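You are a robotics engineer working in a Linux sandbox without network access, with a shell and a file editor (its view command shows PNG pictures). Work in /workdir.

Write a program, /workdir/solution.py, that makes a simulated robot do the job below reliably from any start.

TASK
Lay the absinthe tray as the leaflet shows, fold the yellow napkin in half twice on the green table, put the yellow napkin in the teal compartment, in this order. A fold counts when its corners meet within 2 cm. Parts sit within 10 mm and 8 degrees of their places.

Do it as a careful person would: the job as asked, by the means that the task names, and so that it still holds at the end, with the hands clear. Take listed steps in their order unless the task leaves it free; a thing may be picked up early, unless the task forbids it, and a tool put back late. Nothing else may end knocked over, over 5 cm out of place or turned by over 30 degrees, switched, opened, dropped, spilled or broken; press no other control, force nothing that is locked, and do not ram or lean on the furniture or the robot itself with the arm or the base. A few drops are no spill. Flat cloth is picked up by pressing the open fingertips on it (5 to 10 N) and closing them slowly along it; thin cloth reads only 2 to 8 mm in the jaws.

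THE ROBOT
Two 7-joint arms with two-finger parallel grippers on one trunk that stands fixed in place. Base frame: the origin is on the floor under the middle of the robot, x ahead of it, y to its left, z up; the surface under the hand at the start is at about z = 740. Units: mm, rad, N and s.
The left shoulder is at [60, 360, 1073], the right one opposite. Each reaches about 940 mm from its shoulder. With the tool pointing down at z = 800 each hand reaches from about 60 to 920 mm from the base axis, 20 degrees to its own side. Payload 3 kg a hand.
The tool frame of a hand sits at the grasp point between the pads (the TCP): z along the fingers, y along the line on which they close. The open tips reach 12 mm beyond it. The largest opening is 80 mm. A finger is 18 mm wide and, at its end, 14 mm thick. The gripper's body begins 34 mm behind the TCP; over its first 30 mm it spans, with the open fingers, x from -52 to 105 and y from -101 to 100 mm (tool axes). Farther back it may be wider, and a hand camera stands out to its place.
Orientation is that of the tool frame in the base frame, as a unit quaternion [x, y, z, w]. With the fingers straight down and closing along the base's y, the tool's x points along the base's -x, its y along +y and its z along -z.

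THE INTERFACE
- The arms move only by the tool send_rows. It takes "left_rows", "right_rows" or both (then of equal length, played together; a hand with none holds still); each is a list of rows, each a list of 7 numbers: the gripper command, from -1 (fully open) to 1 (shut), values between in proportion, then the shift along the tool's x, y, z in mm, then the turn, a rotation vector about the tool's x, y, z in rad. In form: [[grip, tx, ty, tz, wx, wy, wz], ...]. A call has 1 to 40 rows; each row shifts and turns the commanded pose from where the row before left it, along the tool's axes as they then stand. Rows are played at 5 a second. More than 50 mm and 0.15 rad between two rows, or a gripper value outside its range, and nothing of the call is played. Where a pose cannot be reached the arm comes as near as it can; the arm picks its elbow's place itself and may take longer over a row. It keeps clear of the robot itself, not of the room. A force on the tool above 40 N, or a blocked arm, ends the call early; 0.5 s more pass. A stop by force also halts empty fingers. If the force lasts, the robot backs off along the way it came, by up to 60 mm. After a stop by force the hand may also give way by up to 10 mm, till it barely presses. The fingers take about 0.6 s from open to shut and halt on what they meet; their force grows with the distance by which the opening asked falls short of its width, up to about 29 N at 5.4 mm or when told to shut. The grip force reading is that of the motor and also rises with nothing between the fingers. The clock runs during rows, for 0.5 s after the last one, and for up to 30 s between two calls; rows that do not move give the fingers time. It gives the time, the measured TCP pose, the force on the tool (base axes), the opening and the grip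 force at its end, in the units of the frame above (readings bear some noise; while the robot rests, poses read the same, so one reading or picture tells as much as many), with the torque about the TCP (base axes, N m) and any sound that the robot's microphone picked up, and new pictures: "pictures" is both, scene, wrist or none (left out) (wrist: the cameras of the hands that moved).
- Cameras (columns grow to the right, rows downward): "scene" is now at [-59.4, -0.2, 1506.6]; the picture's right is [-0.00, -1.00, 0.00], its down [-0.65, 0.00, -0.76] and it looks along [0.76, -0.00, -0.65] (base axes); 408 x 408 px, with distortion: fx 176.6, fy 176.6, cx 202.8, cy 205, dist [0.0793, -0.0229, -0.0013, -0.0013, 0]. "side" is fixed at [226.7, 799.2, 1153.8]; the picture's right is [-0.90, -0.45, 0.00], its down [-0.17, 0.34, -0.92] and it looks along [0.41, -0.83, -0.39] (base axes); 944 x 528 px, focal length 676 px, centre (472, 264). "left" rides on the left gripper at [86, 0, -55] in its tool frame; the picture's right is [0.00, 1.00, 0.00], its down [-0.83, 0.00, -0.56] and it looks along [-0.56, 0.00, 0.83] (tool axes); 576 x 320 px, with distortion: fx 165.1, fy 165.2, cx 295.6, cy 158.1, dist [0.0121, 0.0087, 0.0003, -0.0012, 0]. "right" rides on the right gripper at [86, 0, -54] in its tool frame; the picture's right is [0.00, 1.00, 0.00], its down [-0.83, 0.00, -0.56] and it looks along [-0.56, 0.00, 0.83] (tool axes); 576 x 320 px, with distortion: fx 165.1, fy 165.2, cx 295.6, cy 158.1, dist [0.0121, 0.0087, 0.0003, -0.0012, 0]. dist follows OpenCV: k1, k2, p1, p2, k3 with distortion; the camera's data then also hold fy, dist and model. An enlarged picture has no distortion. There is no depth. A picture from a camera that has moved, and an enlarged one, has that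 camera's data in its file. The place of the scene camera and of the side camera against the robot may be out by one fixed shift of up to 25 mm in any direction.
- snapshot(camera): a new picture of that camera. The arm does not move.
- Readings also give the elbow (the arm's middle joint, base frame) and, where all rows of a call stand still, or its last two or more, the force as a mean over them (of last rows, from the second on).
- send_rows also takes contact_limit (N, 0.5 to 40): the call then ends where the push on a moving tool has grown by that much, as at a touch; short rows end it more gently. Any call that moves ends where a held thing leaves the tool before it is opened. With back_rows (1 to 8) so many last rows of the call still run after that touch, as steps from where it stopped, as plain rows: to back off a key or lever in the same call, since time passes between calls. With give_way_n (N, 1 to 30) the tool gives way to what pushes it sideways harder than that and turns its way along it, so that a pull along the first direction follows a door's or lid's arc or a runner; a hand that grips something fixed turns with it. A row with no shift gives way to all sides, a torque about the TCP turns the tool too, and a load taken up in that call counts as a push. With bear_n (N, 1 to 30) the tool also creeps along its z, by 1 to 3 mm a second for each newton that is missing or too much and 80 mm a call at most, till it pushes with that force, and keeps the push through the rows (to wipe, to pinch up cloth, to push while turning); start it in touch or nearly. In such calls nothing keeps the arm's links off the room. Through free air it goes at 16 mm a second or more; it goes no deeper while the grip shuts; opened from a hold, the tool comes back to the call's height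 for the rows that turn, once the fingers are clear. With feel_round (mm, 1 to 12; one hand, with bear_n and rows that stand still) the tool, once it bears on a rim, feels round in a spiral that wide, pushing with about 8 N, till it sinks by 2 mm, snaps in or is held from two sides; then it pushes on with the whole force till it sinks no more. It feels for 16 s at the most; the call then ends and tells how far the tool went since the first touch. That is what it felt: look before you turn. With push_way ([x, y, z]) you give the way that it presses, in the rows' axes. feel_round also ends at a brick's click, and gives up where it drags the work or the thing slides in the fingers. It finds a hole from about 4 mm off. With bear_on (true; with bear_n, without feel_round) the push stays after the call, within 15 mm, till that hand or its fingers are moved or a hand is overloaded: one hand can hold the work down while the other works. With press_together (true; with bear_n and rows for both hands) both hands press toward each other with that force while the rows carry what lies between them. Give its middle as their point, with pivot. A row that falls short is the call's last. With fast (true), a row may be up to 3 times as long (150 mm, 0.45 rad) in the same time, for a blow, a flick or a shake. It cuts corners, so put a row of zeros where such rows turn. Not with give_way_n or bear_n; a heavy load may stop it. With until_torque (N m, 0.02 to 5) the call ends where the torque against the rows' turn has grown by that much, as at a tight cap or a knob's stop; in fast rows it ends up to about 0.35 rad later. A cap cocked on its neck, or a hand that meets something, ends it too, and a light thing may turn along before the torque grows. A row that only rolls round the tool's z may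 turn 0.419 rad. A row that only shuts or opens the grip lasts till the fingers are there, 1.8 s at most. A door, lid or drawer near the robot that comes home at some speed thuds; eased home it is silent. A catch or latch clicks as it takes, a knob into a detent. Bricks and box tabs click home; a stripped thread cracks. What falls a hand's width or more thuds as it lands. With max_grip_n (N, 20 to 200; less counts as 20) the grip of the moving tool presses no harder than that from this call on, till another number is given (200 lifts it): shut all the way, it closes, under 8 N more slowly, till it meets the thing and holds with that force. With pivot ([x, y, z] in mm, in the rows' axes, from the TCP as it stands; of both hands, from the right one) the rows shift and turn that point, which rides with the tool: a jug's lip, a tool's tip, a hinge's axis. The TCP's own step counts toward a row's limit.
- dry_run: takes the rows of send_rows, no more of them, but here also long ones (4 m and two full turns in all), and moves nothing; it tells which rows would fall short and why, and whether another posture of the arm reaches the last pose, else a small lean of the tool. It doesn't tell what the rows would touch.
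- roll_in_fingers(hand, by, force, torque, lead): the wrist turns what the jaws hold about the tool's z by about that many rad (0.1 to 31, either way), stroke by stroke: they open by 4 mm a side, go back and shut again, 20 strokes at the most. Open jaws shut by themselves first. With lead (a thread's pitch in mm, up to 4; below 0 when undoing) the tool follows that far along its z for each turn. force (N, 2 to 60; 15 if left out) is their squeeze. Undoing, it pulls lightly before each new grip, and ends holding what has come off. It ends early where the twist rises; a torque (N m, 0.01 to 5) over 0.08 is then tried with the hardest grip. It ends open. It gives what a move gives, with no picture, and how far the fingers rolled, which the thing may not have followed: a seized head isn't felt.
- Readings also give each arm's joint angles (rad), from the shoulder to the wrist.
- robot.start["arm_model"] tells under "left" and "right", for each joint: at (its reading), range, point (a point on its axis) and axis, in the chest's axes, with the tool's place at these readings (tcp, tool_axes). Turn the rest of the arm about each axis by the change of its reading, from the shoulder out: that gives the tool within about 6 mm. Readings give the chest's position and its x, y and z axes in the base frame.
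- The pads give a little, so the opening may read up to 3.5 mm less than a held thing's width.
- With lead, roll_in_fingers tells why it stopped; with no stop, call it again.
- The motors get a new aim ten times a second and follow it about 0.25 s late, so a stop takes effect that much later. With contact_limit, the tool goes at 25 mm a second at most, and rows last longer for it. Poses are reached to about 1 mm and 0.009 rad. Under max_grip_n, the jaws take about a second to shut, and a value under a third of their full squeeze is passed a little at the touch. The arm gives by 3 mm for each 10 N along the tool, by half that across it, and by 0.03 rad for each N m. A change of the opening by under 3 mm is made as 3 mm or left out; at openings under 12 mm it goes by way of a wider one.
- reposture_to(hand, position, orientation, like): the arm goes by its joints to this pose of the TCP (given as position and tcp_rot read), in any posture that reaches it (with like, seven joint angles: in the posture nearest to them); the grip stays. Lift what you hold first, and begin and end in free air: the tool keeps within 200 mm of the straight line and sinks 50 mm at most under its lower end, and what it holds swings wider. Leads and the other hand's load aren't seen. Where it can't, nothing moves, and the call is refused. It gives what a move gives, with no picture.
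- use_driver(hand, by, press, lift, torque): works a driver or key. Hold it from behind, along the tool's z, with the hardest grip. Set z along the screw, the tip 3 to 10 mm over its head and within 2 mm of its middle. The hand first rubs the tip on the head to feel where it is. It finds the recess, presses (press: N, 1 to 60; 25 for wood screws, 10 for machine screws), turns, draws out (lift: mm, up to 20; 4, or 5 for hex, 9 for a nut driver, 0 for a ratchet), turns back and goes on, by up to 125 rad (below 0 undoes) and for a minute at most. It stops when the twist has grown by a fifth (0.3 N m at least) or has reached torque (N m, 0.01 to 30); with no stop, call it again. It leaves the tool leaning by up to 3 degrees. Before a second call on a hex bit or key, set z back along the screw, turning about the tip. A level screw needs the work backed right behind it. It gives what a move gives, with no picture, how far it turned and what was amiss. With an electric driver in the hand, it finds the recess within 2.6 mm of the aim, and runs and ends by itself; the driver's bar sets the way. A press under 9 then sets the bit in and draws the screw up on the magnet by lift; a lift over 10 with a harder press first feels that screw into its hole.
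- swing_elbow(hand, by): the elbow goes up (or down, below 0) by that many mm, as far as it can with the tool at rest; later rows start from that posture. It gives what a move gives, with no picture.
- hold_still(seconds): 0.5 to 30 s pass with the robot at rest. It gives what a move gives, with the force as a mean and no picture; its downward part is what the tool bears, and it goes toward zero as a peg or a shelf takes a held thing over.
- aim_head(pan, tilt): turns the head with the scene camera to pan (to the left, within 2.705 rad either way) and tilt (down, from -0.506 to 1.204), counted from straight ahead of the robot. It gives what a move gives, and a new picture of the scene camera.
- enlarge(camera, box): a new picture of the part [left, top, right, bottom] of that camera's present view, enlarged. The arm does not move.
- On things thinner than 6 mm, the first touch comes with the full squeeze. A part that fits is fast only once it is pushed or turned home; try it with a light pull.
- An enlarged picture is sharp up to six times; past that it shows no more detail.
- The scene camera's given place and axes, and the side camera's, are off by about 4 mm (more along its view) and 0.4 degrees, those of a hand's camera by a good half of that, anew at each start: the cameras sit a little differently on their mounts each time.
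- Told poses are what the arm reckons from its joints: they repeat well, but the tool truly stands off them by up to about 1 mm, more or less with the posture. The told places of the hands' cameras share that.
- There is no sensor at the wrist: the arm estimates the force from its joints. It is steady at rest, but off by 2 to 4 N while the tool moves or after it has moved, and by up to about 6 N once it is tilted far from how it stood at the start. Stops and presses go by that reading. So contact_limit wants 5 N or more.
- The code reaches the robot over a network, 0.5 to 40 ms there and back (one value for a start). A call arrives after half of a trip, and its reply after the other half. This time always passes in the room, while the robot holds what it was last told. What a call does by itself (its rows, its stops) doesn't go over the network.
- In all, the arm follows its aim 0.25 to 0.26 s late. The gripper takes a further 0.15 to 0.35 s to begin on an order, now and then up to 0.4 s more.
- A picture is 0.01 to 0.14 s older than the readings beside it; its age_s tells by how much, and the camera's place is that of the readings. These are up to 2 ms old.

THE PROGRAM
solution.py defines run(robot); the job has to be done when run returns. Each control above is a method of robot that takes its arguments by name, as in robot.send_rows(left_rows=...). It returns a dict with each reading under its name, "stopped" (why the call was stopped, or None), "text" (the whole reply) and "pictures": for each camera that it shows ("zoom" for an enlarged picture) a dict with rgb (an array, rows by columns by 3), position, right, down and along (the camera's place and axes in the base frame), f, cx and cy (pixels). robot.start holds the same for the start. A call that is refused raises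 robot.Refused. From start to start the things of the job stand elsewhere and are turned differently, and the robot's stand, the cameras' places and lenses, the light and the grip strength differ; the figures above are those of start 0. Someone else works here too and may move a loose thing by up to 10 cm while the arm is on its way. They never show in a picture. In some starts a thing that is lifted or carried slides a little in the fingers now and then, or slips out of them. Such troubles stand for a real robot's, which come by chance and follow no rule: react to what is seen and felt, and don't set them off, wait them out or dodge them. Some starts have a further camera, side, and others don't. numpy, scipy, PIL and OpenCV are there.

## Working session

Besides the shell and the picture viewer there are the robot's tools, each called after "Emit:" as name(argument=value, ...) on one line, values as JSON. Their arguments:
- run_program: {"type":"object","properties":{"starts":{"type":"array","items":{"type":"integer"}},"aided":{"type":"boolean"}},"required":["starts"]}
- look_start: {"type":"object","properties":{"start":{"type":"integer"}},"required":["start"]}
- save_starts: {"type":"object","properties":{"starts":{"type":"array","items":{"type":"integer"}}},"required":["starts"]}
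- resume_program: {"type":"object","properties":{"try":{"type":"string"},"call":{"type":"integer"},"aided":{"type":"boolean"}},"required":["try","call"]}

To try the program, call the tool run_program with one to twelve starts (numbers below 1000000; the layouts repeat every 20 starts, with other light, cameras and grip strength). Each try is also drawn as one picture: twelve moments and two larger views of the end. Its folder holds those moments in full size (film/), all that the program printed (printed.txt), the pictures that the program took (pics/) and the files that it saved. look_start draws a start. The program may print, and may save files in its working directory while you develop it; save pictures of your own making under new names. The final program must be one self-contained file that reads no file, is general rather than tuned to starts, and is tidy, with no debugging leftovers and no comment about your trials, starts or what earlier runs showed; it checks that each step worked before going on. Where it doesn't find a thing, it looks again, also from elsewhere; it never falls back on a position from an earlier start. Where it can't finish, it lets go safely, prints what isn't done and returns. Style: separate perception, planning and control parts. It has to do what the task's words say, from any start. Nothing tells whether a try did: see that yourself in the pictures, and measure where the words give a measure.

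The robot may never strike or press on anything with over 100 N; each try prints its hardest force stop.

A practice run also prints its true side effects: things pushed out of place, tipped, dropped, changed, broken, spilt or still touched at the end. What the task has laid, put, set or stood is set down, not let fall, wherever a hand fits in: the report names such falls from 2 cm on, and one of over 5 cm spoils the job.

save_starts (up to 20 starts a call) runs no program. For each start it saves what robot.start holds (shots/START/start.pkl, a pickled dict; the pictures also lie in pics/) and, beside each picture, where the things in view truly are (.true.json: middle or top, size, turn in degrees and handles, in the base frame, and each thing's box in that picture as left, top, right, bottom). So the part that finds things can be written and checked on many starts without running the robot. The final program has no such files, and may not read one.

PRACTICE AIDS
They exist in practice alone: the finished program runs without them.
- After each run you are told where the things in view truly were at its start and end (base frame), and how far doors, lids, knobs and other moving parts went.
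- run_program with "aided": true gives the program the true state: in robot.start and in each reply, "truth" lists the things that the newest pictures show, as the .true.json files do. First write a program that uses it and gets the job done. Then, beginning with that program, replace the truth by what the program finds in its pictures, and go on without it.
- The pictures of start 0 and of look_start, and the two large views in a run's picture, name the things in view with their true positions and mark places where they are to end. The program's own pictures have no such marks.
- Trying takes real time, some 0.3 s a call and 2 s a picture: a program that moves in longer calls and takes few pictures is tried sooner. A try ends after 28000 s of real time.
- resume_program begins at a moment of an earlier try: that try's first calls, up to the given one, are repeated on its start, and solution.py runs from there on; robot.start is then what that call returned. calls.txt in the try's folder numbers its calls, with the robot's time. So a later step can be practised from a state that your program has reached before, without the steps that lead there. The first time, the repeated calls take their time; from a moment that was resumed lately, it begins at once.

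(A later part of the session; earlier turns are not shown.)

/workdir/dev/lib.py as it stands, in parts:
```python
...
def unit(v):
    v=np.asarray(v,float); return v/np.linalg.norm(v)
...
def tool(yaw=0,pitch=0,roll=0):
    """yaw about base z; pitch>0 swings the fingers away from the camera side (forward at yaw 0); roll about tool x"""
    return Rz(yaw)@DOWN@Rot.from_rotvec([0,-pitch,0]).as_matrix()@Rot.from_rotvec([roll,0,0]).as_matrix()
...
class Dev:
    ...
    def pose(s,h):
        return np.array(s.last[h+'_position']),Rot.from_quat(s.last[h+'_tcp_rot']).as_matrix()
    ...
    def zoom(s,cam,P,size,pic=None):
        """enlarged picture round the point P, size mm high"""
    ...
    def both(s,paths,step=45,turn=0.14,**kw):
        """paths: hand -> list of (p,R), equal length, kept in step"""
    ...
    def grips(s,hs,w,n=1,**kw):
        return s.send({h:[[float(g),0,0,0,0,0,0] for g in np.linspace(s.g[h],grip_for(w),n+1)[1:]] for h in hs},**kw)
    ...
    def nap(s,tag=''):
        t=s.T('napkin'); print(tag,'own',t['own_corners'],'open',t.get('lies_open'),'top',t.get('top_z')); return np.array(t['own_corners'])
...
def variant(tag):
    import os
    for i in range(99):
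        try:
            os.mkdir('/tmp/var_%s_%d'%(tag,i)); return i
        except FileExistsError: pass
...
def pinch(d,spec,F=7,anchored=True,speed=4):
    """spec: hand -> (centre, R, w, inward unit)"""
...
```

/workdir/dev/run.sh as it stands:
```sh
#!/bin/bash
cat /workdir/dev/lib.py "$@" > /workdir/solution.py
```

Emit:
run_program(starts=[19,39,59,79,99,119], aided=true)

```text
start 19: the program ran to its end; ended at 45 s after 19 calls; force stops 0; side effects: none; picture: runs/008_start19/film.png
truly, at the start (base frame, mm): walnut serving tray middle [637.0, -381.0, 751.0], turned -22.0 degrees; corked water carafe middle [810.0, 212.0, 794.0], turned 175.0 degrees; green-rimmed saucer middle [526.0, 243.0, 749.0], turned -25.0 degrees; absinthe glass middle [634.0, 485.0, 803.0], turned 75.0 degrees; slotted spoon middle [543.0, 376.0, 760.0], turned 177.0 degrees; sugar cube middle [776.0, 412.0, 748.0], turned 60.0 degrees; yellow napkin middle [616.0, 4.0, 740.0], its own corners [[453.0, 154.0, 741.0], [466.0, -148.0, 741.0], [770.0, -141.0, 741.0], [756.0, 162.0, 741.0]], 100% lying open; green table top [770.0, 0.0, 740.0], turned -90.0 degrees; teal compartment top [612.0, -442.0, 746.0], turned -22.0 degrees; spoon rest middle [562.0, 375.0, 749.0], turned -93.0 degrees; leaflet middle [983.0, -56.0, 873.0], turned -81.0 degrees
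truly, at the end (base frame, mm): walnut serving tray middle [637.0, -381.0, 751.0], turned -22.0 degrees; corked water carafe middle [800.0, 559.0, 794.0], turned 172.0 degrees; green-rimmed saucer middle [526.0, 243.0, 749.0], turned -25.0 degrees; absinthe glass middle [634.0, 485.0, 803.0], turned 75.0 degrees; slotted spoon middle [543.0, 376.0, 760.0], turned 177.0 degrees; sugar cube middle [776.0, 412.0, 748.0], turned 60.0 degrees; yellow napkin middle [545.0, 36.0, 745.0], its own corners [[413.0, 157.0, 741.0], [495.0, -133.0, 741.0], [693.0, 6.0, 741.0], [476.0, 141.0, 742.0]], 58% lying open; green table top [770.0, 0.0, 740.0], turned -90.0 degrees; teal compartment top [612.0, -442.0, 746.0], turned -22.0 degrees; spoon rest middle [562.0, 375.0, 749.0], turned -93.0 degrees
variant 3 90 46 12 31 True
carafe left [809.9, 212.3, 832.2] F [-0.5, -0.7, 0.4] open 26.9 gf 23.5
 own [[453.0, 154.0, 741.0], [466.0, -148.0, 741.0], [770.0, -141.0, 741.0], [756.0, 162.0, 741.0]] open 1.0 top 742.0
shut left [748.5, 111.6, 754.1] F [-3.4, 9.1, 7.6] open 2.4 gf 7.2
shut right [759.1, -92.2, 754.0] F [0.0, -12.2, 6.1] open 0.3 gf 0.7
shut own [[474.0, 169.0, 741.0], [476.0, -135.0, 741.0], [771.0, -107.0, 740.0], [760.0, 127.0, 740.0]] open 0.95 top 755.0
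arc own [[447.0, 163.0, 741.0], [487.0, -137.0, 741.0], [761.0, -45.0, 741.0], [618.0, 127.0, 829.0]] open 0.75 top 853.0
arc own [[414.0, 156.0, 741.0], [495.0, -133.0, 741.0], [691.0, 6.0, 741.0], [488.0, 134.0, 742.0]] open 0.57 top 771.0
end left [482.6, 117.0, 761.5] F [-4.4, 10.7, -2.3] open 2.4 gf 7.8
end right [488.4, -84.3, 760.1] F [4.6, -11.7, 2.2] open 0.0 gf 0.0
open own [[413.0, 157.0, 741.0], [495.0, -133.0, 741.0], [693.0, 6.0, 741.0], [476.0, 140.0, 742.0]] open 0.58 top 766.0
gone own [[413.0, 157.0, 741.0], [495.0, -133.0, 741.0], [693.0, 6.0, 741.0], [476.0, 141.0, 742.0]] open 0.58 top 766.0
gaps [ 63. -16.   1.] [198. 139.   0.]
98.56826090812683

start 39: the program ran to its end; ended at 34 s after 19 calls; force stops 0; side effects: none; picture: runs/008_start39/film.png
truly, at the start (base frame, mm): walnut serving tray middle [637.0, -380.0, 751.0], turned -22.0 degrees; corked water carafe middle [810.0, 212.0, 794.0], turned 175.0 degrees; green-rimmed saucer middle [526.0, 243.0, 749.0], turned -25.0 degrees; absinthe glass middle [634.0, 485.0, 803.0], turned 75.0 degrees; slotted spoon middle [543.0, 376.0, 760.0], turned 177.0 degrees; sugar cube middle [776.0, 413.0, 748.0], turned 60.0 degrees; yellow napkin middle [616.0, 4.0, 740.0], its own corners [[453.0, 154.0, 741.0], [466.0, -148.0, 741.0], [770.0, -140.0, 741.0], [756.0, 162.0, 741.0]], 100% lying open; green table top [770.0, 0.0, 740.0], turned -90.0 degrees; teal compartment top [612.0, -442.0, 746.0], turned -22.0 degrees; spoon rest middle [562.0, 375.0, 749.0], turned -93.0 degrees; leaflet middle [983.0, -55.0, 873.0], turned -81.0 degrees
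truly, at the end (base frame, mm): walnut serving tray middle [637.0, -380.0, 751.0], turned -22.0 degrees; corked water carafe middle [800.0, 561.0, 794.0], turned 175.0 degrees; green-rimmed saucer middle [526.0, 243.0, 749.0], turned -25.0 degrees; absinthe glass middle [634.0, 485.0, 803.0], turned 75.0 degrees; slotted spoon middle [543.0, 376.0, 760.0], turned 177.0 degrees; sugar cube middle [776.0, 413.0, 748.0], turned 60.0 degrees; yellow napkin middle [546.0, 27.0, 744.0], its own corners [[403.0, 144.0, 741.0], [489.0, -145.0, 741.0], [706.0, -8.0, 741.0], [517.0, 125.0, 743.0]], 64% lying open; green table top [770.0, 0.0, 740.0], turned -90.0 degrees; teal compartment top [612.0, -442.0, 746.0], turned -22.0 degrees; spoon rest middle [562.0, 375.0, 749.0], turned -93.0 degrees
variant 2 45 46 28 28 True
carafe left [810.2, 212.0, 832.5] F [0.3, -0.8, -1.6] open 26.9 gf 24.0
 own [[453.0, 154.0, 741.0], [466.0, -148.0, 741.0], [770.0, -140.0, 741.0], [756.0, 162.0, 741.0]] open 1.0 top 742.0
shut left [714.5, 116.6, 753.7] F [2.1, 1.2, 6.7] open 3.4 gf 4.1
shut right [726.2, -98.0, 752.9] F [2.1, -1.7, 8.1] open 0.6 gf 2.2
shut own [[457.0, 153.0, 741.0], [471.0, -150.0, 741.0], [736.0, -109.0, 740.0], [725.0, 126.0, 740.0]] open 0.98 top 758.0
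STOP stopped in row 3 (right hand): the held thing left the tool; the commanded pose is now the measured one
arc own [[455.0, 153.0, 741.0], [469.0, -150.0, 741.0], [757.0, -130.0, 741.0], [714.0, 115.0, 753.0]] open 0.99 top 782.0
arc own [[404.0, 145.0, 741.0], [489.0, -145.0, 741.0], [708.0, -11.0, 741.0], [510.0, 114.0, 743.0]] open 0.66 top 765.0
end left [501.2, 109.5, 760.4] F [1.0, -0.3, 2.4] open 2.2 gf 23.9
end right [514.2, -104.2, 759.4] F [-0.1, 0.6, -0.1] open 0.0 gf 0.1
open own [[403.0, 144.0, 741.0], [489.0, -145.0, 741.0], [706.0, -8.0, 741.0], [517.0, 125.0, 743.0]] open 0.65 top 771.0
gone own [[403.0, 144.0, 741.0], [489.0, -145.0, 741.0], [706.0, -8.0, 741.0], [517.0, 125.0, 743.0]] open 0.64 top 771.0
gaps [114. -19.   2.] [217. 137.   0.]
67.13712501525879

start 59: the program ran to its end; ended at 36 s after 19 calls; force stops 0; side effects: none; picture: runs/008_start59/film.png
truly, at the start (base frame, mm): walnut serving tray middle [637.0, -381.0, 751.0], turned -22.0 degrees; corked water carafe middle [810.0, 212.0, 794.0], turned 175.0 degrees; green-rimmed saucer middle [526.0, 243.0, 749.0], turned -25.0 degrees; absinthe glass middle [634.0, 485.0, 803.0], turned 75.0 degrees; slotted spoon middle [543.0, 376.0, 760.0], turned 177.0 degrees; sugar cube middle [776.0, 412.0, 748.0], turned 60.0 degrees; yellow napkin middle [616.0, 4.0, 740.0], its own corners [[453.0, 154.0, 741.0], [466.0, -148.0, 741.0], [770.0, -141.0, 741.0], [756.0, 162.0, 741.0]], 100% lying open; green table top [770.0, 0.0, 740.0], turned -90.0 degrees; teal compartment top [612.0, -442.0, 746.0], turned -22.0 degrees; spoon rest middle [562.0, 375.0, 749.0], turned -93.0 degrees
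truly, at the end (base frame, mm): walnut serving tray middle [637.0, -381.0, 751.0], turned -22.0 degrees; corked water carafe middle [799.0, 560.0, 794.0], turned 175.0 degrees; green-rimmed saucer middle [526.0, 243.0, 749.0], turned -25.0 degrees; absinthe glass middle [634.0, 485.0, 803.0], turned 75.0 degrees; slotted spoon middle [543.0, 376.0, 760.0], turned 177.0 degrees; sugar cube middle [776.0, 412.0, 748.0], turned 60.0 degrees; yellow napkin middle [630.0, 7.0, 740.0], its own corners [[472.0, 161.0, 741.0], [478.0, -142.0, 741.0], [779.0, -138.0, 741.0], [771.0, 160.0, 741.0]], 100% lying open; green table top [770.0, 0.0, 740.0], turned -90.0 degrees; teal compartment top [612.0, -442.0, 746.0], turned -22.0 degrees; spoon rest middle [562.0, 375.0, 749.0], turned -93.0 degrees
variant 1 0 40 14 12 False
carafe left [809.8, 212.4, 832.4] F [1.6, -0.1, -0.3] open 26.8 gf 39.9
 own [[453.0, 154.0, 741.0], [466.0, -148.0, 741.0], [770.0, -141.0, 741.0], [756.0, 162.0, 741.0]] open 1.0 top 742.0
STOP stopped in row 9 (right hand): the held thing left the tool; the commanded pose is now the measured one
shut left [744.7, 149.7, 754.0] F [1.9, 0.0, 0.7] open 4.0 gf 0.1
shut right [755.3, -128.8, 753.5] F [-1.6, 1.4, -0.3] open 4.0 gf 0.0
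shut own [[472.0, 161.0, 741.0], [478.0, -142.0, 741.0], [779.0, -138.0, 740.0], [767.0, 160.0, 740.0]] open 1.0 top 741.0
arc own [[472.0, 161.0, 741.0], [478.0, -142.0, 741.0], [779.0, -138.0, 741.0], [771.0, 160.0, 741.0]] open 1.0 top 741.0
arc own [[472.0, 161.0, 741.0], [478.0, -142.0, 741.0], [779.0, -138.0, 741.0], [771.0, 160.0, 741.0]] open 1.0 top 741.0
end left [506.3, 149.7, 760.5] F [1.4, 2.8, 0.0] open 0.0 gf 31.3
end right [512.0, -129.3, 761.2] F [-1.6, 0.1, 0.7] open 0.0 gf 31.1
open own [[472.0, 161.0, 741.0], [478.0, -142.0, 741.0], [779.0, -138.0, 741.0], [771.0, 160.0, 741.0]] open 1.0 top 741.0
gone own [[472.0, 161.0, 741.0], [478.0, -142.0, 741.0], [779.0, -138.0, 741.0], [771.0, 160.0, 741.0]] open 1.0 top 741.0
gaps [299.  -1.   0.] [301.   4.   0.]
47.42312717437744

start 79: the program ran to its end; ended at 35 s after 19 calls; force stops 0; side effects: none; picture: runs/008_start79/film.png
truly, at the start (base frame, mm): walnut serving tray middle [637.0, -381.0, 751.0], turned -22.0 degrees; corked water carafe middle [810.0, 212.0, 794.0], turned 175.0 degrees; green-rimmed saucer middle [526.0, 243.0, 749.0], turned -25.0 degrees; absinthe glass middle [634.0, 485.0, 803.0], turned 75.0 degrees; slotted spoon middle [543.0, 376.0, 760.0], turned 177.0 degrees; sugar cube middle [776.0, 412.0, 748.0], turned 60.0 degrees; yellow napkin middle [616.0, 4.0, 740.0], its own corners [[453.0, 154.0, 741.0], [466.0, -148.0, 741.0], [770.0, -141.0, 741.0], [756.0, 162.0, 741.0]], 100% lying open; green table top [770.0, 0.0, 740.0], turned -90.0 degrees; teal compartment top [612.0, -442.0, 746.0], turned -22.0 degrees; spoon rest middle [562.0, 375.0, 749.0], turned -93.0 degrees
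truly, at the end (base frame, mm): walnut serving tray middle [637.0, -381.0, 751.0], turned -22.0 degrees; corked water carafe middle [800.0, 560.0, 794.0], turned 175.0 degrees; green-rimmed saucer middle [526.0, 243.0, 749.0], turned -25.0 degrees; absinthe glass middle [634.0, 485.0, 803.0], turned 75.0 degrees; slotted spoon middle [543.0, 376.0, 760.0], turned 177.0 degrees; sugar cube middle [776.0, 412.0, 748.0], turned 60.0 degrees; yellow napkin middle [621.0, 4.0, 740.0], its own corners [[460.0, 154.0, 741.0], [474.0, -148.0, 741.0], [771.0, -139.0, 741.0], [758.0, 159.0, 741.0]], 100% lying open; green table top [770.0, 0.0, 740.0], turned -90.0 degrees; teal compartment top [612.0, -442.0, 746.0], turned -22.0 degrees; spoon rest middle [562.0, 375.0, 749.0], turned -93.0 degrees
variant 0 0 44 30 12 True
carafe left [810.1, 212.0, 832.1] F [0.9, 2.3, 0.0] open 26.9 gf 23.4
 own [[453.0, 154.0, 741.0], [466.0, -148.0, 741.0], [770.0, -141.0, 741.0], [756.0, 162.0, 741.0]] open 1.0 top 742.0
shut left [706.4, 147.9, 753.7] F [2.0, 1.2, 8.3] open 0.0 gf 0.1
shut right [719.2, -129.6, 753.5] F [0.7, 0.3, 7.0] open 0.0 gf 3.1
shut own [[461.0, 154.0, 741.0], [475.0, -148.0, 741.0], [763.0, -141.0, 741.0], [750.0, 160.0, 741.0]] open 1.0 top 742.0
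arc own [[460.0, 154.0, 741.0], [474.0, -148.0, 741.0], [771.0, -139.0, 741.0], [758.0, 159.0, 741.0]] open 1.0 top 742.0
arc own [[460.0, 154.0, 741.0], [474.0, -148.0, 741.0], [771.0, -139.0, 741.0], [758.0, 159.0, 741.0]] open 1.0 top 742.0
end left [513.8, 142.2, 760.5] F [-0.5, 0.1, 0.6] open 0.0 gf 0.1
end right [526.0, -134.0, 759.9] F [-0.9, -1.6, 1.1] open 0.0 gf 2.2
open own [[460.0, 154.0, 741.0], [474.0, -148.0, 741.0], [771.0, -139.0, 741.0], [758.0, 159.0, 741.0]] open 1.0 top 742.0
gone own [[460.0, 154.0, 741.0], [474.0, -148.0, 741.0], [771.0, -139.0, 741.0], [758.0, 159.0, 741.0]] open 1.0 top 742.0
gaps [298.   5.   0.] [297.   9.   0.]
52.56902718544006

start 99: the program ran to its end; ended at 37 s after 19 calls; force stops 0; side effects: none; picture: runs/008_start99/film.png
truly, at the start (base frame, mm): walnut serving tray middle [637.0, -380.0, 751.0], turned -22.0 degrees; corked water carafe middle [810.0, 212.0, 794.0], turned 175.0 degrees; green-rimmed saucer middle [526.0, 243.0, 749.0], turned -25.0 degrees; absinthe glass middle [634.0, 485.0, 803.0], turned 75.0 degrees; slotted spoon middle [543.0, 376.0, 760.0], turned 177.0 degrees; sugar cube middle [776.0, 413.0, 748.0], turned 60.0 degrees; yellow napkin middle [616.0, 4.0, 740.0], its own corners [[453.0, 154.0, 741.0], [466.0, -148.0, 741.0], [770.0, -140.0, 741.0], [756.0, 162.0, 741.0]], 100% lying open; green table top [770.0, 0.0, 740.0], turned -90.0 degrees; teal compartment top [612.0, -442.0, 746.0], turned -22.0 degrees; spoon rest middle [562.0, 375.0, 749.0], turned -93.0 degrees
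truly, at the end (base frame, mm): walnut serving tray middle [637.0, -380.0, 751.0], turned -22.0 degrees; corked water carafe middle [800.0, 561.0, 794.0], turned 175.0 degrees; green-rimmed saucer middle [526.0, 243.0, 749.0], turned -25.0 degrees; absinthe glass middle [634.0, 485.0, 803.0], turned 75.0 degrees; slotted spoon middle [543.0, 376.0, 760.0], turned 177.0 degrees; sugar cube middle [776.0, 413.0, 748.0], turned 60.0 degrees; yellow napkin middle [555.0, -9.0, 744.0], its own corners [[475.0, 160.0, 741.0], [472.0, -137.0, 741.0], [526.0, -141.0, 761.0], [707.0, 16.0, 741.0]], 55% lying open; green table top [770.0, 0.0, 740.0], turned -90.0 degrees; teal compartment top [612.0, -442.0, 746.0], turned -22.0 degrees; spoon rest middle [562.0, 375.0, 749.0], turned -93.0 degrees
variant 4 -45 40 26 26 False
carafe left [810.0, 212.0, 831.8] F [-0.2, 0.4, -0.7] open 26.9 gf 39.0
 own [[453.0, 154.0, 741.0], [466.0, -148.0, 741.0], [770.0, -140.0, 741.0], [756.0, 162.0, 741.0]] open 1.0 top 742.0
shut left [731.7, 135.1, 753.5] F [-1.3, -1.7, 7.4] open 0.0 gf 30.8
shut right [743.8, -113.6, 754.7] F [0.7, 1.6, 7.6] open 2.0 gf 38.9
shut own [[470.0, 160.0, 741.0], [481.0, -143.0, 741.0], [765.0, -133.0, 758.0], [763.0, 150.0, 741.0]] open 0.95 top 759.0
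arc own [[474.0, 161.0, 741.0], [480.0, -143.0, 741.0], [642.0, -136.0, 855.0], [742.0, 56.0, 741.0]] open 0.68 top 855.0
arc own [[475.0, 160.0, 741.0], [471.0, -135.0, 741.0], [528.0, -136.0, 763.0], [707.0, 16.0, 741.0]] open 0.55 top 766.0
end left [495.8, 134.6, 759.2] F [0.2, -1.0, -0.3] open 0.0 gf 30.2
end right [507.7, -115.9, 759.6] F [1.9, 1.9, 0.9] open 2.0 gf 38.8
open own [[475.0, 160.0, 741.0], [472.0, -137.0, 741.0], [527.0, -140.0, 762.0], [707.0, 16.0, 741.0]] open 0.55 top 765.0
gone own [[475.0, 160.0, 741.0], [472.0, -137.0, 741.0], [526.0, -141.0, 761.0], [707.0, 16.0, 741.0]] open 0.55 top 764.0
gaps [ 232. -144.    0.] [54. -4. 20.]
69.00580263137817

start 119: the program ran to its end; ended at 36 s after 19 calls; force stops 0; side effects: none; picture: runs/008_start119/film.png
truly, at the start (base frame, mm): walnut serving tray middle [637.0, -381.0, 751.0], turned -22.0 degrees; corked water carafe middle [810.0, 212.0, 794.0], turned 175.0 degrees; green-rimmed saucer middle [526.0, 243.0, 749.0], turned -25.0 degrees; absinthe glass middle [634.0, 485.0, 803.0], turned 75.0 degrees; slotted spoon middle [543.0, 376.0, 760.0], turned 177.0 degrees; sugar cube middle [776.0, 412.0, 748.0], turned 60.0 degrees; yellow napkin middle [616.0, 4.0, 740.0], its own corners [[453.0, 154.0, 741.0], [466.0, -148.0, 741.0], [770.0, -141.0, 741.0], [756.0, 162.0, 741.0]], 100% lying open; green table top [770.0, 0.0, 740.0], turned -90.0 degrees; teal compartment top [612.0, -442.0, 746.0], turned -22.0 degrees; spoon rest middle [562.0, 375.0, 749.0], turned -93.0 degrees
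truly, at the end (base frame, mm): walnut serving tray middle [637.0, -381.0, 751.0], turned -22.0 degrees; corked water carafe middle [800.0, 560.0, 794.0], turned 175.0 degrees; green-rimmed saucer middle [526.0, 243.0, 749.0], turned -25.0 degrees; absinthe glass middle [634.0, 485.0, 803.0], turned 75.0 degrees; slotted spoon middle [543.0, 376.0, 760.0], turned 177.0 degrees; sugar cube middle [776.0, 412.0, 748.0], turned 60.0 degrees; yellow napkin middle [615.0, 2.0, 740.0], its own corners [[453.0, 150.0, 741.0], [470.0, -152.0, 741.0], [767.0, -139.0, 741.0], [751.0, 157.0, 741.0]], 100% lying open; green table top [770.0, 0.0, 740.0], turned -90.0 degrees; teal compartment top [612.0, -442.0, 746.0], turned -22.0 degrees; spoon rest middle [562.0, 375.0, 749.0], turned -93.0 degrees
variant 5 0 36 23 12 True
carafe left [810.1, 212.3, 831.9] F [-1.3, 2.3, 1.8] open 26.9 gf 42.4
 own [[453.0, 154.0, 741.0], [466.0, -148.0, 741.0], [770.0, -141.0, 741.0], [756.0, 162.0, 741.0]] open 1.0 top 742.0
shut left [717.4, 148.4, 753.9] F [0.7, 0.9, 7.3] open 0.0 gf 1.5
shut right [729.8, -129.9, 753.8] F [1.8, -0.7, 6.7] open 0.0 gf 10.1
shut own [[454.0, 151.0, 741.0], [470.0, -152.0, 741.0], [760.0, -140.0, 741.0], [735.0, 160.0, 740.0]] open 1.0 top 742.0
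arc own [[453.0, 150.0, 741.0], [470.0, -152.0, 741.0], [767.0, -139.0, 741.0], [751.0, 157.0, 741.0]] open 1.0 top 742.0
arc own [[453.0, 150.0, 741.0], [470.0, -152.0, 741.0], [767.0, -139.0, 741.0], [751.0, 157.0, 741.0]] open 1.0 top 742.0
end left [494.7, 140.3, 759.5] F [-1.5, 2.2, 2.0] open 0.0 gf 0.1
end right [511.1, -138.6, 761.0] F [-0.5, -0.1, 1.1] open 0.0 gf 10.4
open own [[453.0, 150.0, 741.0], [470.0, -152.0, 741.0], [767.0, -139.0, 741.0], [751.0, 157.0, 741.0]] open 1.0 top 742.0
gone own [[453.0, 150.0, 741.0], [470.0, -152.0, 741.0], [767.0, -139.0, 741.0], [751.0, 157.0, 741.0]] open 1.0 top 742.0
gaps [298.   7.   0.] [297.  13.   0.]
52.31892442703247
```

```bash
cd /workdir; dev/mont.py 008 5 380
```

```text
(1900, 1272)
```

View /tmp/m.png

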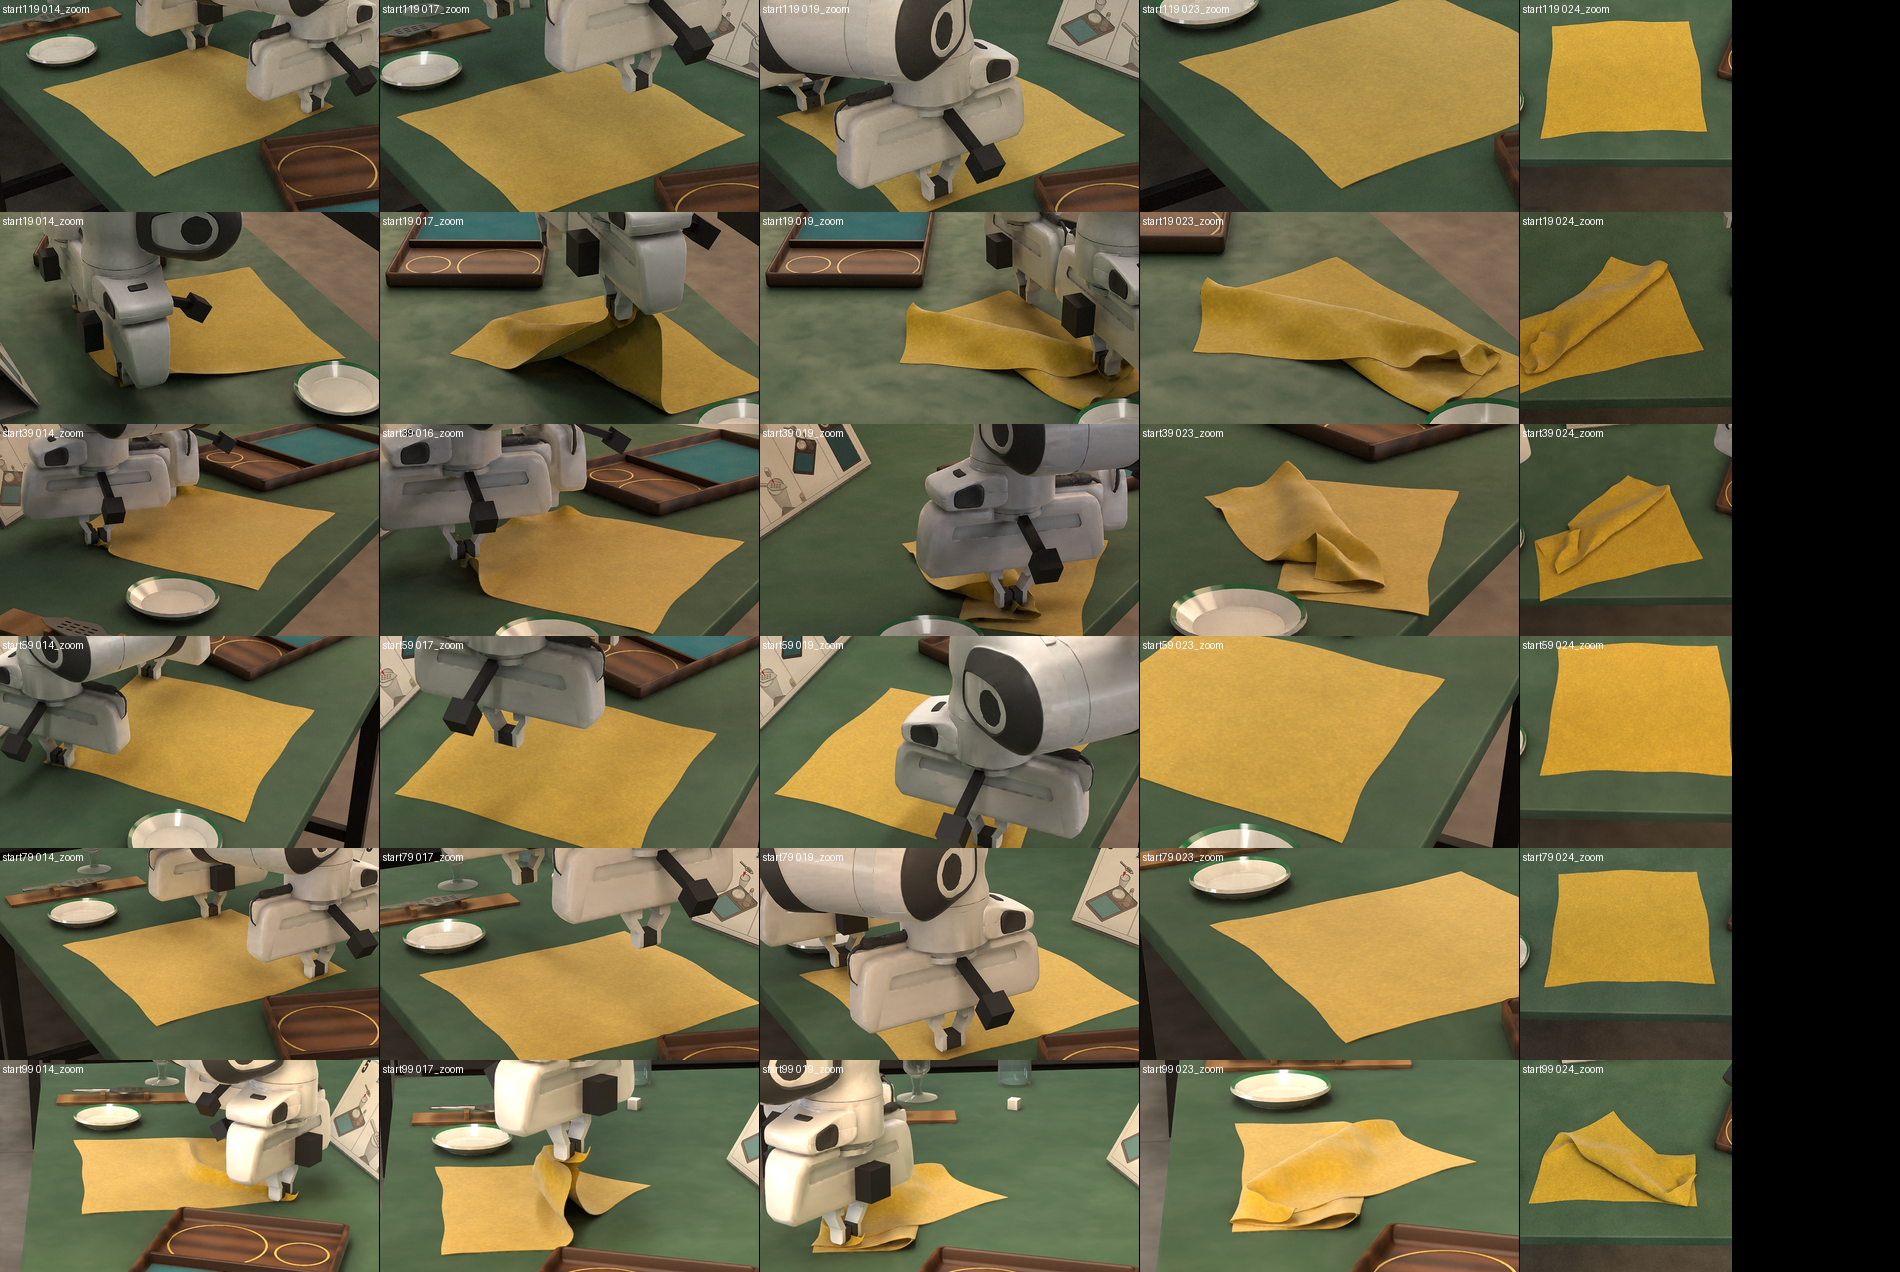

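```bash
cd /workdir/dev; cat > e6.py <<'E'
def run(robot):
    d=Dev(robot); t0=time.time(); H=('left','right'); v=variant('e6')
    w,b,F,lay=[(50,22,7,-1),(60,22,7,1),(70,22,7,-1),(79,35,7,1)][v]
    print('variant',v,w,b,F,lay)
    C=d.nap(); NL,NR,FR,FL=C; M=C.mean(0)
    ex=unit((FL-NL)+(FR-NR)); ey=np.cross(up,ex); yaw=math.atan2(ex[1],ex[0])
    spec={'left':((NL+FL)/2-ey*b,tool(yaw-math.pi/2),w,ex),'right':((NR+FR)/2+ey*b,tool(yaw+math.pi/2),w,ex)}
    d.both({h:[(s[0]+up*200,s[1])] for h,s in spec.items()})
    pinch(d,spec,F,anchored=False)
    d.zoom('side',M,300); d.nap('shut')
    P={h:d.pose(h)[0] for h in H}
    top=152-w/2+25
    d.both({h:[(P[h]+up*top,None),(P[h]+up*top-ex*lay*80,None)] for h in H},step=15)
    d.zoom('side',M+up*80,330); d.nap('hang')
    d.both({h:[(P[h]+up*(top-50)-ex*lay*10,None)] for h in H},step=12)
    d.zoom('side',M+up*50,300); d.nap('half')
    d.both({h:[(P[h]+up*6+ex*lay*110,None)] for h in H},step=12)
    d.nap('down')
    d.grips(H,30,4)
    d.both({h:[(P[h]+up*60+ex*lay*110,None),(P[h]+up*250+ey*(100 if h=='left' else -100),None)] for h in H},step=20); d.zoom('side',M,250); C=d.nap('gone')
    d.zoom('scene',M,380); print('gaps',C[3]-C[0],C[2]-C[1])
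E
./run.sh e6.py
```

```text
(no output)
```

Emit:
run_program(starts=[19,59,79,99], aided=true)

```text
start 19: the program ran to its end; ended at 33 s after 14 calls; force stops 0; side effects: none; picture: runs/009_start19/film.png
truly, at the start (base frame, mm): walnut serving tray middle [637.0, -381.0, 751.0], turned -22.0 degrees; corked water carafe middle [810.0, 212.0, 794.0], turned 175.0 degrees; green-rimmed saucer middle [526.0, 243.0, 749.0], turned -25.0 degrees; absinthe glass middle [634.0, 485.0, 803.0], turned 75.0 degrees; slotted spoon middle [543.0, 376.0, 760.0], turned 177.0 degrees; sugar cube middle [776.0, 412.0, 748.0], turned 60.0 degrees; yellow napkin middle [616.0, 4.0, 740.0], its own corners [[453.0, 154.0, 741.0], [466.0, -148.0, 741.0], [770.0, -141.0, 741.0], [756.0, 162.0, 741.0]], 100% lying open; green table top [770.0, 0.0, 740.0], turned -90.0 degrees; teal compartment top [612.0, -442.0, 746.0], turned -22.0 degrees; spoon rest middle [562.0, 375.0, 749.0], turned -93.0 degrees; leaflet middle [983.0, -56.0, 873.0], turned -81.0 degrees
truly, at the end (base frame, mm): walnut serving tray middle [637.0, -381.0, 751.0], turned -22.0 degrees; corked water carafe middle [810.0, 212.0, 794.0], turned 175.0 degrees; green-rimmed saucer middle [526.0, 243.0, 749.0], turned -25.0 degrees; absinthe glass middle [634.0, 485.0, 803.0], turned 75.0 degrees; slotted spoon middle [543.0, 376.0, 760.0], turned 177.0 degrees; sugar cube middle [776.0, 412.0, 748.0], turned 60.0 degrees; yellow napkin middle [675.0, 1.0, 743.0], its own corners [[601.0, 158.0, 741.0], [616.0, -143.0, 741.0], [631.0, -163.0, 741.0], [584.0, 135.0, 741.0]], 52% lying open; green table top [770.0, 0.0, 740.0], turned -90.0 degrees; teal compartment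 top [612.0, -442.0, 746.0], turned -22.0 degrees; spoon rest middle [562.0, 375.0, 749.0], turned -93.0 degrees; leaflet middle [983.0, -56.0, 873.0], turned -81.0 degrees
variant 3 79 35 7 1
 own [[453.0, 154.0, 741.0], [466.0, -148.0, 741.0], [770.0, -141.0, 741.0], [756.0, 162.0, 741.0]] open 1.0 top 742.0
shut left [606.7, 122.6, 753.9] F [-1.1, -1.5, 7.3] open 3.1 gf 3.5
shut right [618.5, -108.0, 754.0] F [-1.2, 0.4, 6.8] open 2.7 gf 8.7
shut own [[494.0, 157.0, 741.0], [506.0, -146.0, 741.0], [730.0, -145.0, 741.0], [722.0, 155.0, 741.0]] open 0.79 top 763.0
hang own [[511.0, 159.0, 768.0], [521.0, -142.0, 762.0], [532.0, -161.0, 783.0], [552.0, 135.0, 741.0]] open 0.14 top 896.0
half own [[558.0, 162.0, 741.0], [559.0, -140.0, 741.0], [583.0, -161.0, 742.0], [532.0, 136.0, 741.0]] open 0.26 top 851.0
down own [[605.0, 160.0, 741.0], [616.0, -142.0, 741.0], [632.0, -162.0, 741.0], [585.0, 136.0, 741.0]] open 0.49 top 770.0
gone own [[601.0, 158.0, 741.0], [616.0, -143.0, 741.0], [631.0, -163.0, 741.0], [584.0, 135.0, 741.0]] open 0.52 top 770.0
gaps [-17. -23.   0.] [ 15. -20.   0.]

start 59: the program ran to its end; ended at 30 s after 14 calls; force stops 0; side effects: none; picture: runs/009_start59/film.png
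truly, at the start (base frame, mm): walnut serving tray middle [637.0, -381.0, 751.0], turned -22.0 degrees; corked water carafe middle [810.0, 212.0, 794.0], turned 175.0 degrees; green-rimmed saucer middle [526.0, 243.0, 749.0], turned -25.0 degrees; absinthe glass middle [634.0, 485.0, 803.0], turned 75.0 degrees; slotted spoon middle [543.0, 376.0, 760.0], turned 177.0 degrees; sugar cube middle [776.0, 412.0, 748.0], turned 60.0 degrees; yellow napkin middle [616.0, 4.0, 740.0], its own corners [[453.0, 154.0, 741.0], [466.0, -148.0, 741.0], [770.0, -141.0, 741.0], [756.0, 162.0, 741.0]], 100% lying open; green table top [770.0, 0.0, 740.0], turned -90.0 degrees; teal compartment top [612.0, -442.0, 746.0], turned -22.0 degrees; spoon rest middle [562.0, 375.0, 749.0], turned -93.0 degrees
truly, at the end (base frame, mm): walnut serving tray middle [637.0, -381.0, 751.0], turned -22.0 degrees; corked water carafe middle [810.0, 212.0, 794.0], turned 175.0 degrees; green-rimmed saucer middle [526.0, 243.0, 749.0], turned -25.0 degrees; absinthe glass middle [634.0, 485.0, 803.0], turned 75.0 degrees; slotted spoon middle [543.0, 376.0, 760.0], turned 177.0 degrees; sugar cube middle [776.0, 412.0, 748.0], turned 60.0 degrees; yellow napkin middle [561.0, 3.0, 742.0], its own corners [[623.0, 163.0, 741.0], [637.0, -140.0, 741.0], [642.0, -142.0, 742.0], [620.0, 159.0, 742.0]], 53% lying open; green table top [770.0, 0.0, 740.0], turned -90.0 degrees; teal compartment top [612.0, -442.0, 746.0], turned -22.0 degrees; spoon rest middle [562.0, 375.0, 749.0], turned -93.0 degrees; leaflet middle [983.0, -56.0, 873.0], turned -81.0 degrees
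variant 0 50 22 7 -1
 own [[453.0, 154.0, 741.0], [466.0, -148.0, 741.0], [770.0, -141.0, 741.0], [756.0, 162.0, 741.0]] open 1.0 top 742.0
shut left [606.0, 135.1, 753.8] F [0.6, -0.2, 6.3] open 2.2 gf 15.4
shut right [618.7, -121.0, 753.4] F [-1.6, -1.3, 8.3] open 2.2 gf 16.7
shut own [[480.0, 156.0, 741.0], [491.0, -147.0, 741.0], [749.0, -140.0, 741.0], [730.0, 162.0, 741.0]] open 0.88 top 758.0
hang own [[688.0, 163.0, 759.0], [696.0, -139.0, 757.0], [697.0, -140.0, 755.0], [690.0, 158.0, 763.0]] open 0.09 top 906.0
half own [[655.0, 162.0, 741.0], [671.0, -139.0, 741.0], [679.0, -142.0, 742.0], [654.0, 159.0, 742.0]] open 0.22 top 860.0
down own [[622.0, 163.0, 741.0], [637.0, -140.0, 741.0], [642.0, -142.0, 742.0], [620.0, 159.0, 742.0]] open 0.51 top 764.0
gone own [[623.0, 163.0, 741.0], [637.0, -140.0, 741.0], [642.0, -142.0, 742.0], [620.0, 159.0, 742.0]] open 0.53 top 759.0
gaps [-3. -4.  1.] [ 5. -2.  1.]

start 79: the program ran to its end; ended at 35 s after 14 calls; force stops 0; side effects: none; picture: runs/009_start79/film.png
truly, at the start (base frame, mm): walnut serving tray middle [637.0, -381.0, 751.0], turned -22.0 degrees; corked water carafe middle [810.0, 212.0, 794.0], turned 175.0 degrees; green-rimmed saucer middle [526.0, 243.0, 749.0], turned -25.0 degrees; absinthe glass middle [634.0, 485.0, 803.0], turned 75.0 degrees; slotted spoon middle [543.0, 376.0, 760.0], turned 177.0 degrees; sugar cube middle [776.0, 412.0, 748.0], turned 60.0 degrees; yellow napkin middle [616.0, 4.0, 740.0], its own corners [[453.0, 154.0, 741.0], [466.0, -148.0, 741.0], [770.0, -141.0, 741.0], [756.0, 162.0, 741.0]], 100% lying open; green table top [770.0, 0.0, 740.0], turned -90.0 degrees; teal compartment top [612.0, -442.0, 746.0], turned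 -22.0 degrees; spoon rest middle [562.0, 375.0, 749.0], turned -93.0 degrees
truly, at the end (base frame, mm): walnut serving tray middle [637.0, -381.0, 751.0], turned -22.0 degrees; corked water carafe middle [810.0, 212.0, 794.0], turned 175.0 degrees; green-rimmed saucer middle [526.0, 243.0, 749.0], turned -25.0 degrees; absinthe glass middle [634.0, 485.0, 803.0], turned 75.0 degrees; slotted spoon middle [543.0, 376.0, 760.0], turned 177.0 degrees; sugar cube middle [776.0, 412.0, 748.0], turned 60.0 degrees; yellow napkin middle [664.0, 5.0, 742.0], its own corners [[585.0, 158.0, 741.0], [597.0, -145.0, 742.0], [599.0, -147.0, 741.0], [593.0, 154.0, 741.0]], 53% lying open; green table top [770.0, 0.0, 740.0], turned -90.0 degrees; teal compartment top [612.0, -442.0, 746.0], turned -22.0 degrees; spoon rest middle [562.0, 375.0, 749.0], turned -93.0 degrees; leaflet middle [983.0, -56.0, 873.0], turned -81.0 degrees
variant 1 60 22 7 1
 own [[453.0, 154.0, 741.0], [466.0, -148.0, 741.0], [770.0, -141.0, 741.0], [756.0, 162.0, 741.0]] open 1.0 top 742.0
shut left [607.0, 135.1, 753.7] F [0.5, 1.3, 6.2] open 2.4 gf 6.7
shut right [618.6, -122.2, 753.5] F [-1.7, -2.0, 7.8] open 2.4 gf 12.0
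shut own [[481.0, 155.0, 741.0], [495.0, -148.0, 741.0], [749.0, -140.0, 741.0], [731.0, 162.0, 741.0]] open 0.88 top 758.0
hang own [[525.0, 159.0, 753.0], [540.0, -143.0, 753.0], [540.0, -145.0, 751.0], [534.0, 155.0, 758.0]] open 0.09 top 902.0
half own [[534.0, 158.0, 741.0], [551.0, -144.0, 741.0], [556.0, -147.0, 741.0], [548.0, 155.0, 741.0]] open 0.25 top 855.0
down own [[585.0, 158.0, 741.0], [597.0, -145.0, 742.0], [599.0, -147.0, 741.0], [593.0, 154.0, 741.0]] open 0.5 top 764.0
gone own [[585.0, 158.0, 741.0], [597.0, -145.0, 742.0], [599.0, -147.0, 741.0], [593.0, 154.0, 741.0]] open 0.53 top 755.0
gaps [ 8. -4.  0.] [ 2. -2. -1.]

start 99: the program ran to its end; ended at 33 s after 14 calls; force stops 0; side effects: none; picture: runs/009_start99/film.png
truly, at the start (base frame, mm): walnut serving tray middle [637.0, -380.0, 751.0], turned -22.0 degrees; corked water carafe middle [810.0, 212.0, 794.0], turned 175.0 degrees; green-rimmed saucer middle [526.0, 243.0, 749.0], turned -25.0 degrees; absinthe glass middle [634.0, 485.0, 803.0], turned 75.0 degrees; slotted spoon middle [543.0, 376.0, 760.0], turned 177.0 degrees; sugar cube middle [776.0, 413.0, 748.0], turned 60.0 degrees; yellow napkin middle [616.0, 4.0, 740.0], its own corners [[453.0, 154.0, 741.0], [466.0, -148.0, 741.0], [770.0, -140.0, 741.0], [756.0, 162.0, 741.0]], 100% lying open; green table top [770.0, 0.0, 740.0], turned -90.0 degrees; teal compartment top [612.0, -442.0, 746.0], turned -22.0 degrees; spoon rest middle [562.0, 375.0, 749.0], turned -93.0 degrees
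truly, at the end (base frame, mm): walnut serving tray middle [637.0, -380.0, 751.0], turned -22.0 degrees; corked water carafe middle [810.0, 212.0, 794.0], turned 175.0 degrees; green-rimmed saucer middle [526.0, 243.0, 749.0], turned -25.0 degrees; absinthe glass middle [634.0, 485.0, 803.0], turned 75.0 degrees; slotted spoon middle [543.0, 376.0, 760.0], turned 177.0 degrees; sugar cube middle [776.0, 413.0, 748.0], turned 60.0 degrees; yellow napkin middle [560.0, 4.0, 742.0], its own corners [[623.0, 164.0, 741.0], [635.0, -139.0, 741.0], [640.0, -142.0, 742.0], [620.0, 159.0, 742.0]], 53% lying open; green table top [770.0, 0.0, 740.0], turned -90.0 degrees; teal compartment top [612.0, -442.0, 746.0], turned -22.0 degrees; spoon rest middle [562.0, 375.0, 749.0], turned -93.0 degrees; leaflet middle [983.0, -55.0, 873.0], turned -81.0 degrees
variant 2 70 22 7 -1
 own [[453.0, 154.0, 741.0], [466.0, -148.0, 741.0], [770.0, -140.0, 741.0], [756.0, 162.0, 741.0]] open 1.0 top 742.0
shut left [606.4, 134.9, 753.5] F [1.4, -1.3, 7.1] open 2.4 gf 13.2
shut right [617.4, -121.1, 754.6] F [1.0, -1.6, 6.1] open 2.2 gf 19.9
shut own [[481.0, 156.0, 741.0], [493.0, -147.0, 741.0], [746.0, -141.0, 741.0], [732.0, 161.0, 741.0]] open 0.88 top 758.0
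hang own [[692.0, 163.0, 747.0], [699.0, -140.0, 748.0], [703.0, -140.0, 747.0], [695.0, 155.0, 749.0]] open 0.09 top 897.0
half own [[675.0, 164.0, 741.0], [692.0, -137.0, 741.0], [700.0, -141.0, 742.0], [679.0, 159.0, 741.0]] open 0.31 top 851.0
down own [[623.0, 164.0, 741.0], [636.0, -139.0, 741.0], [640.0, -141.0, 742.0], [620.0, 160.0, 742.0]] open 0.51 top 765.0
gone own [[623.0, 164.0, 741.0], [635.0, -139.0, 741.0], [640.0, -142.0, 742.0], [620.0, 159.0, 742.0]] open 0.53 top 759.0
gaps [-3. -5.  1.] [ 5. -3.  1.]
```

```bash
cd /workdir; dev/mont.py 009 5 380
```

```text
(1900, 848)
```

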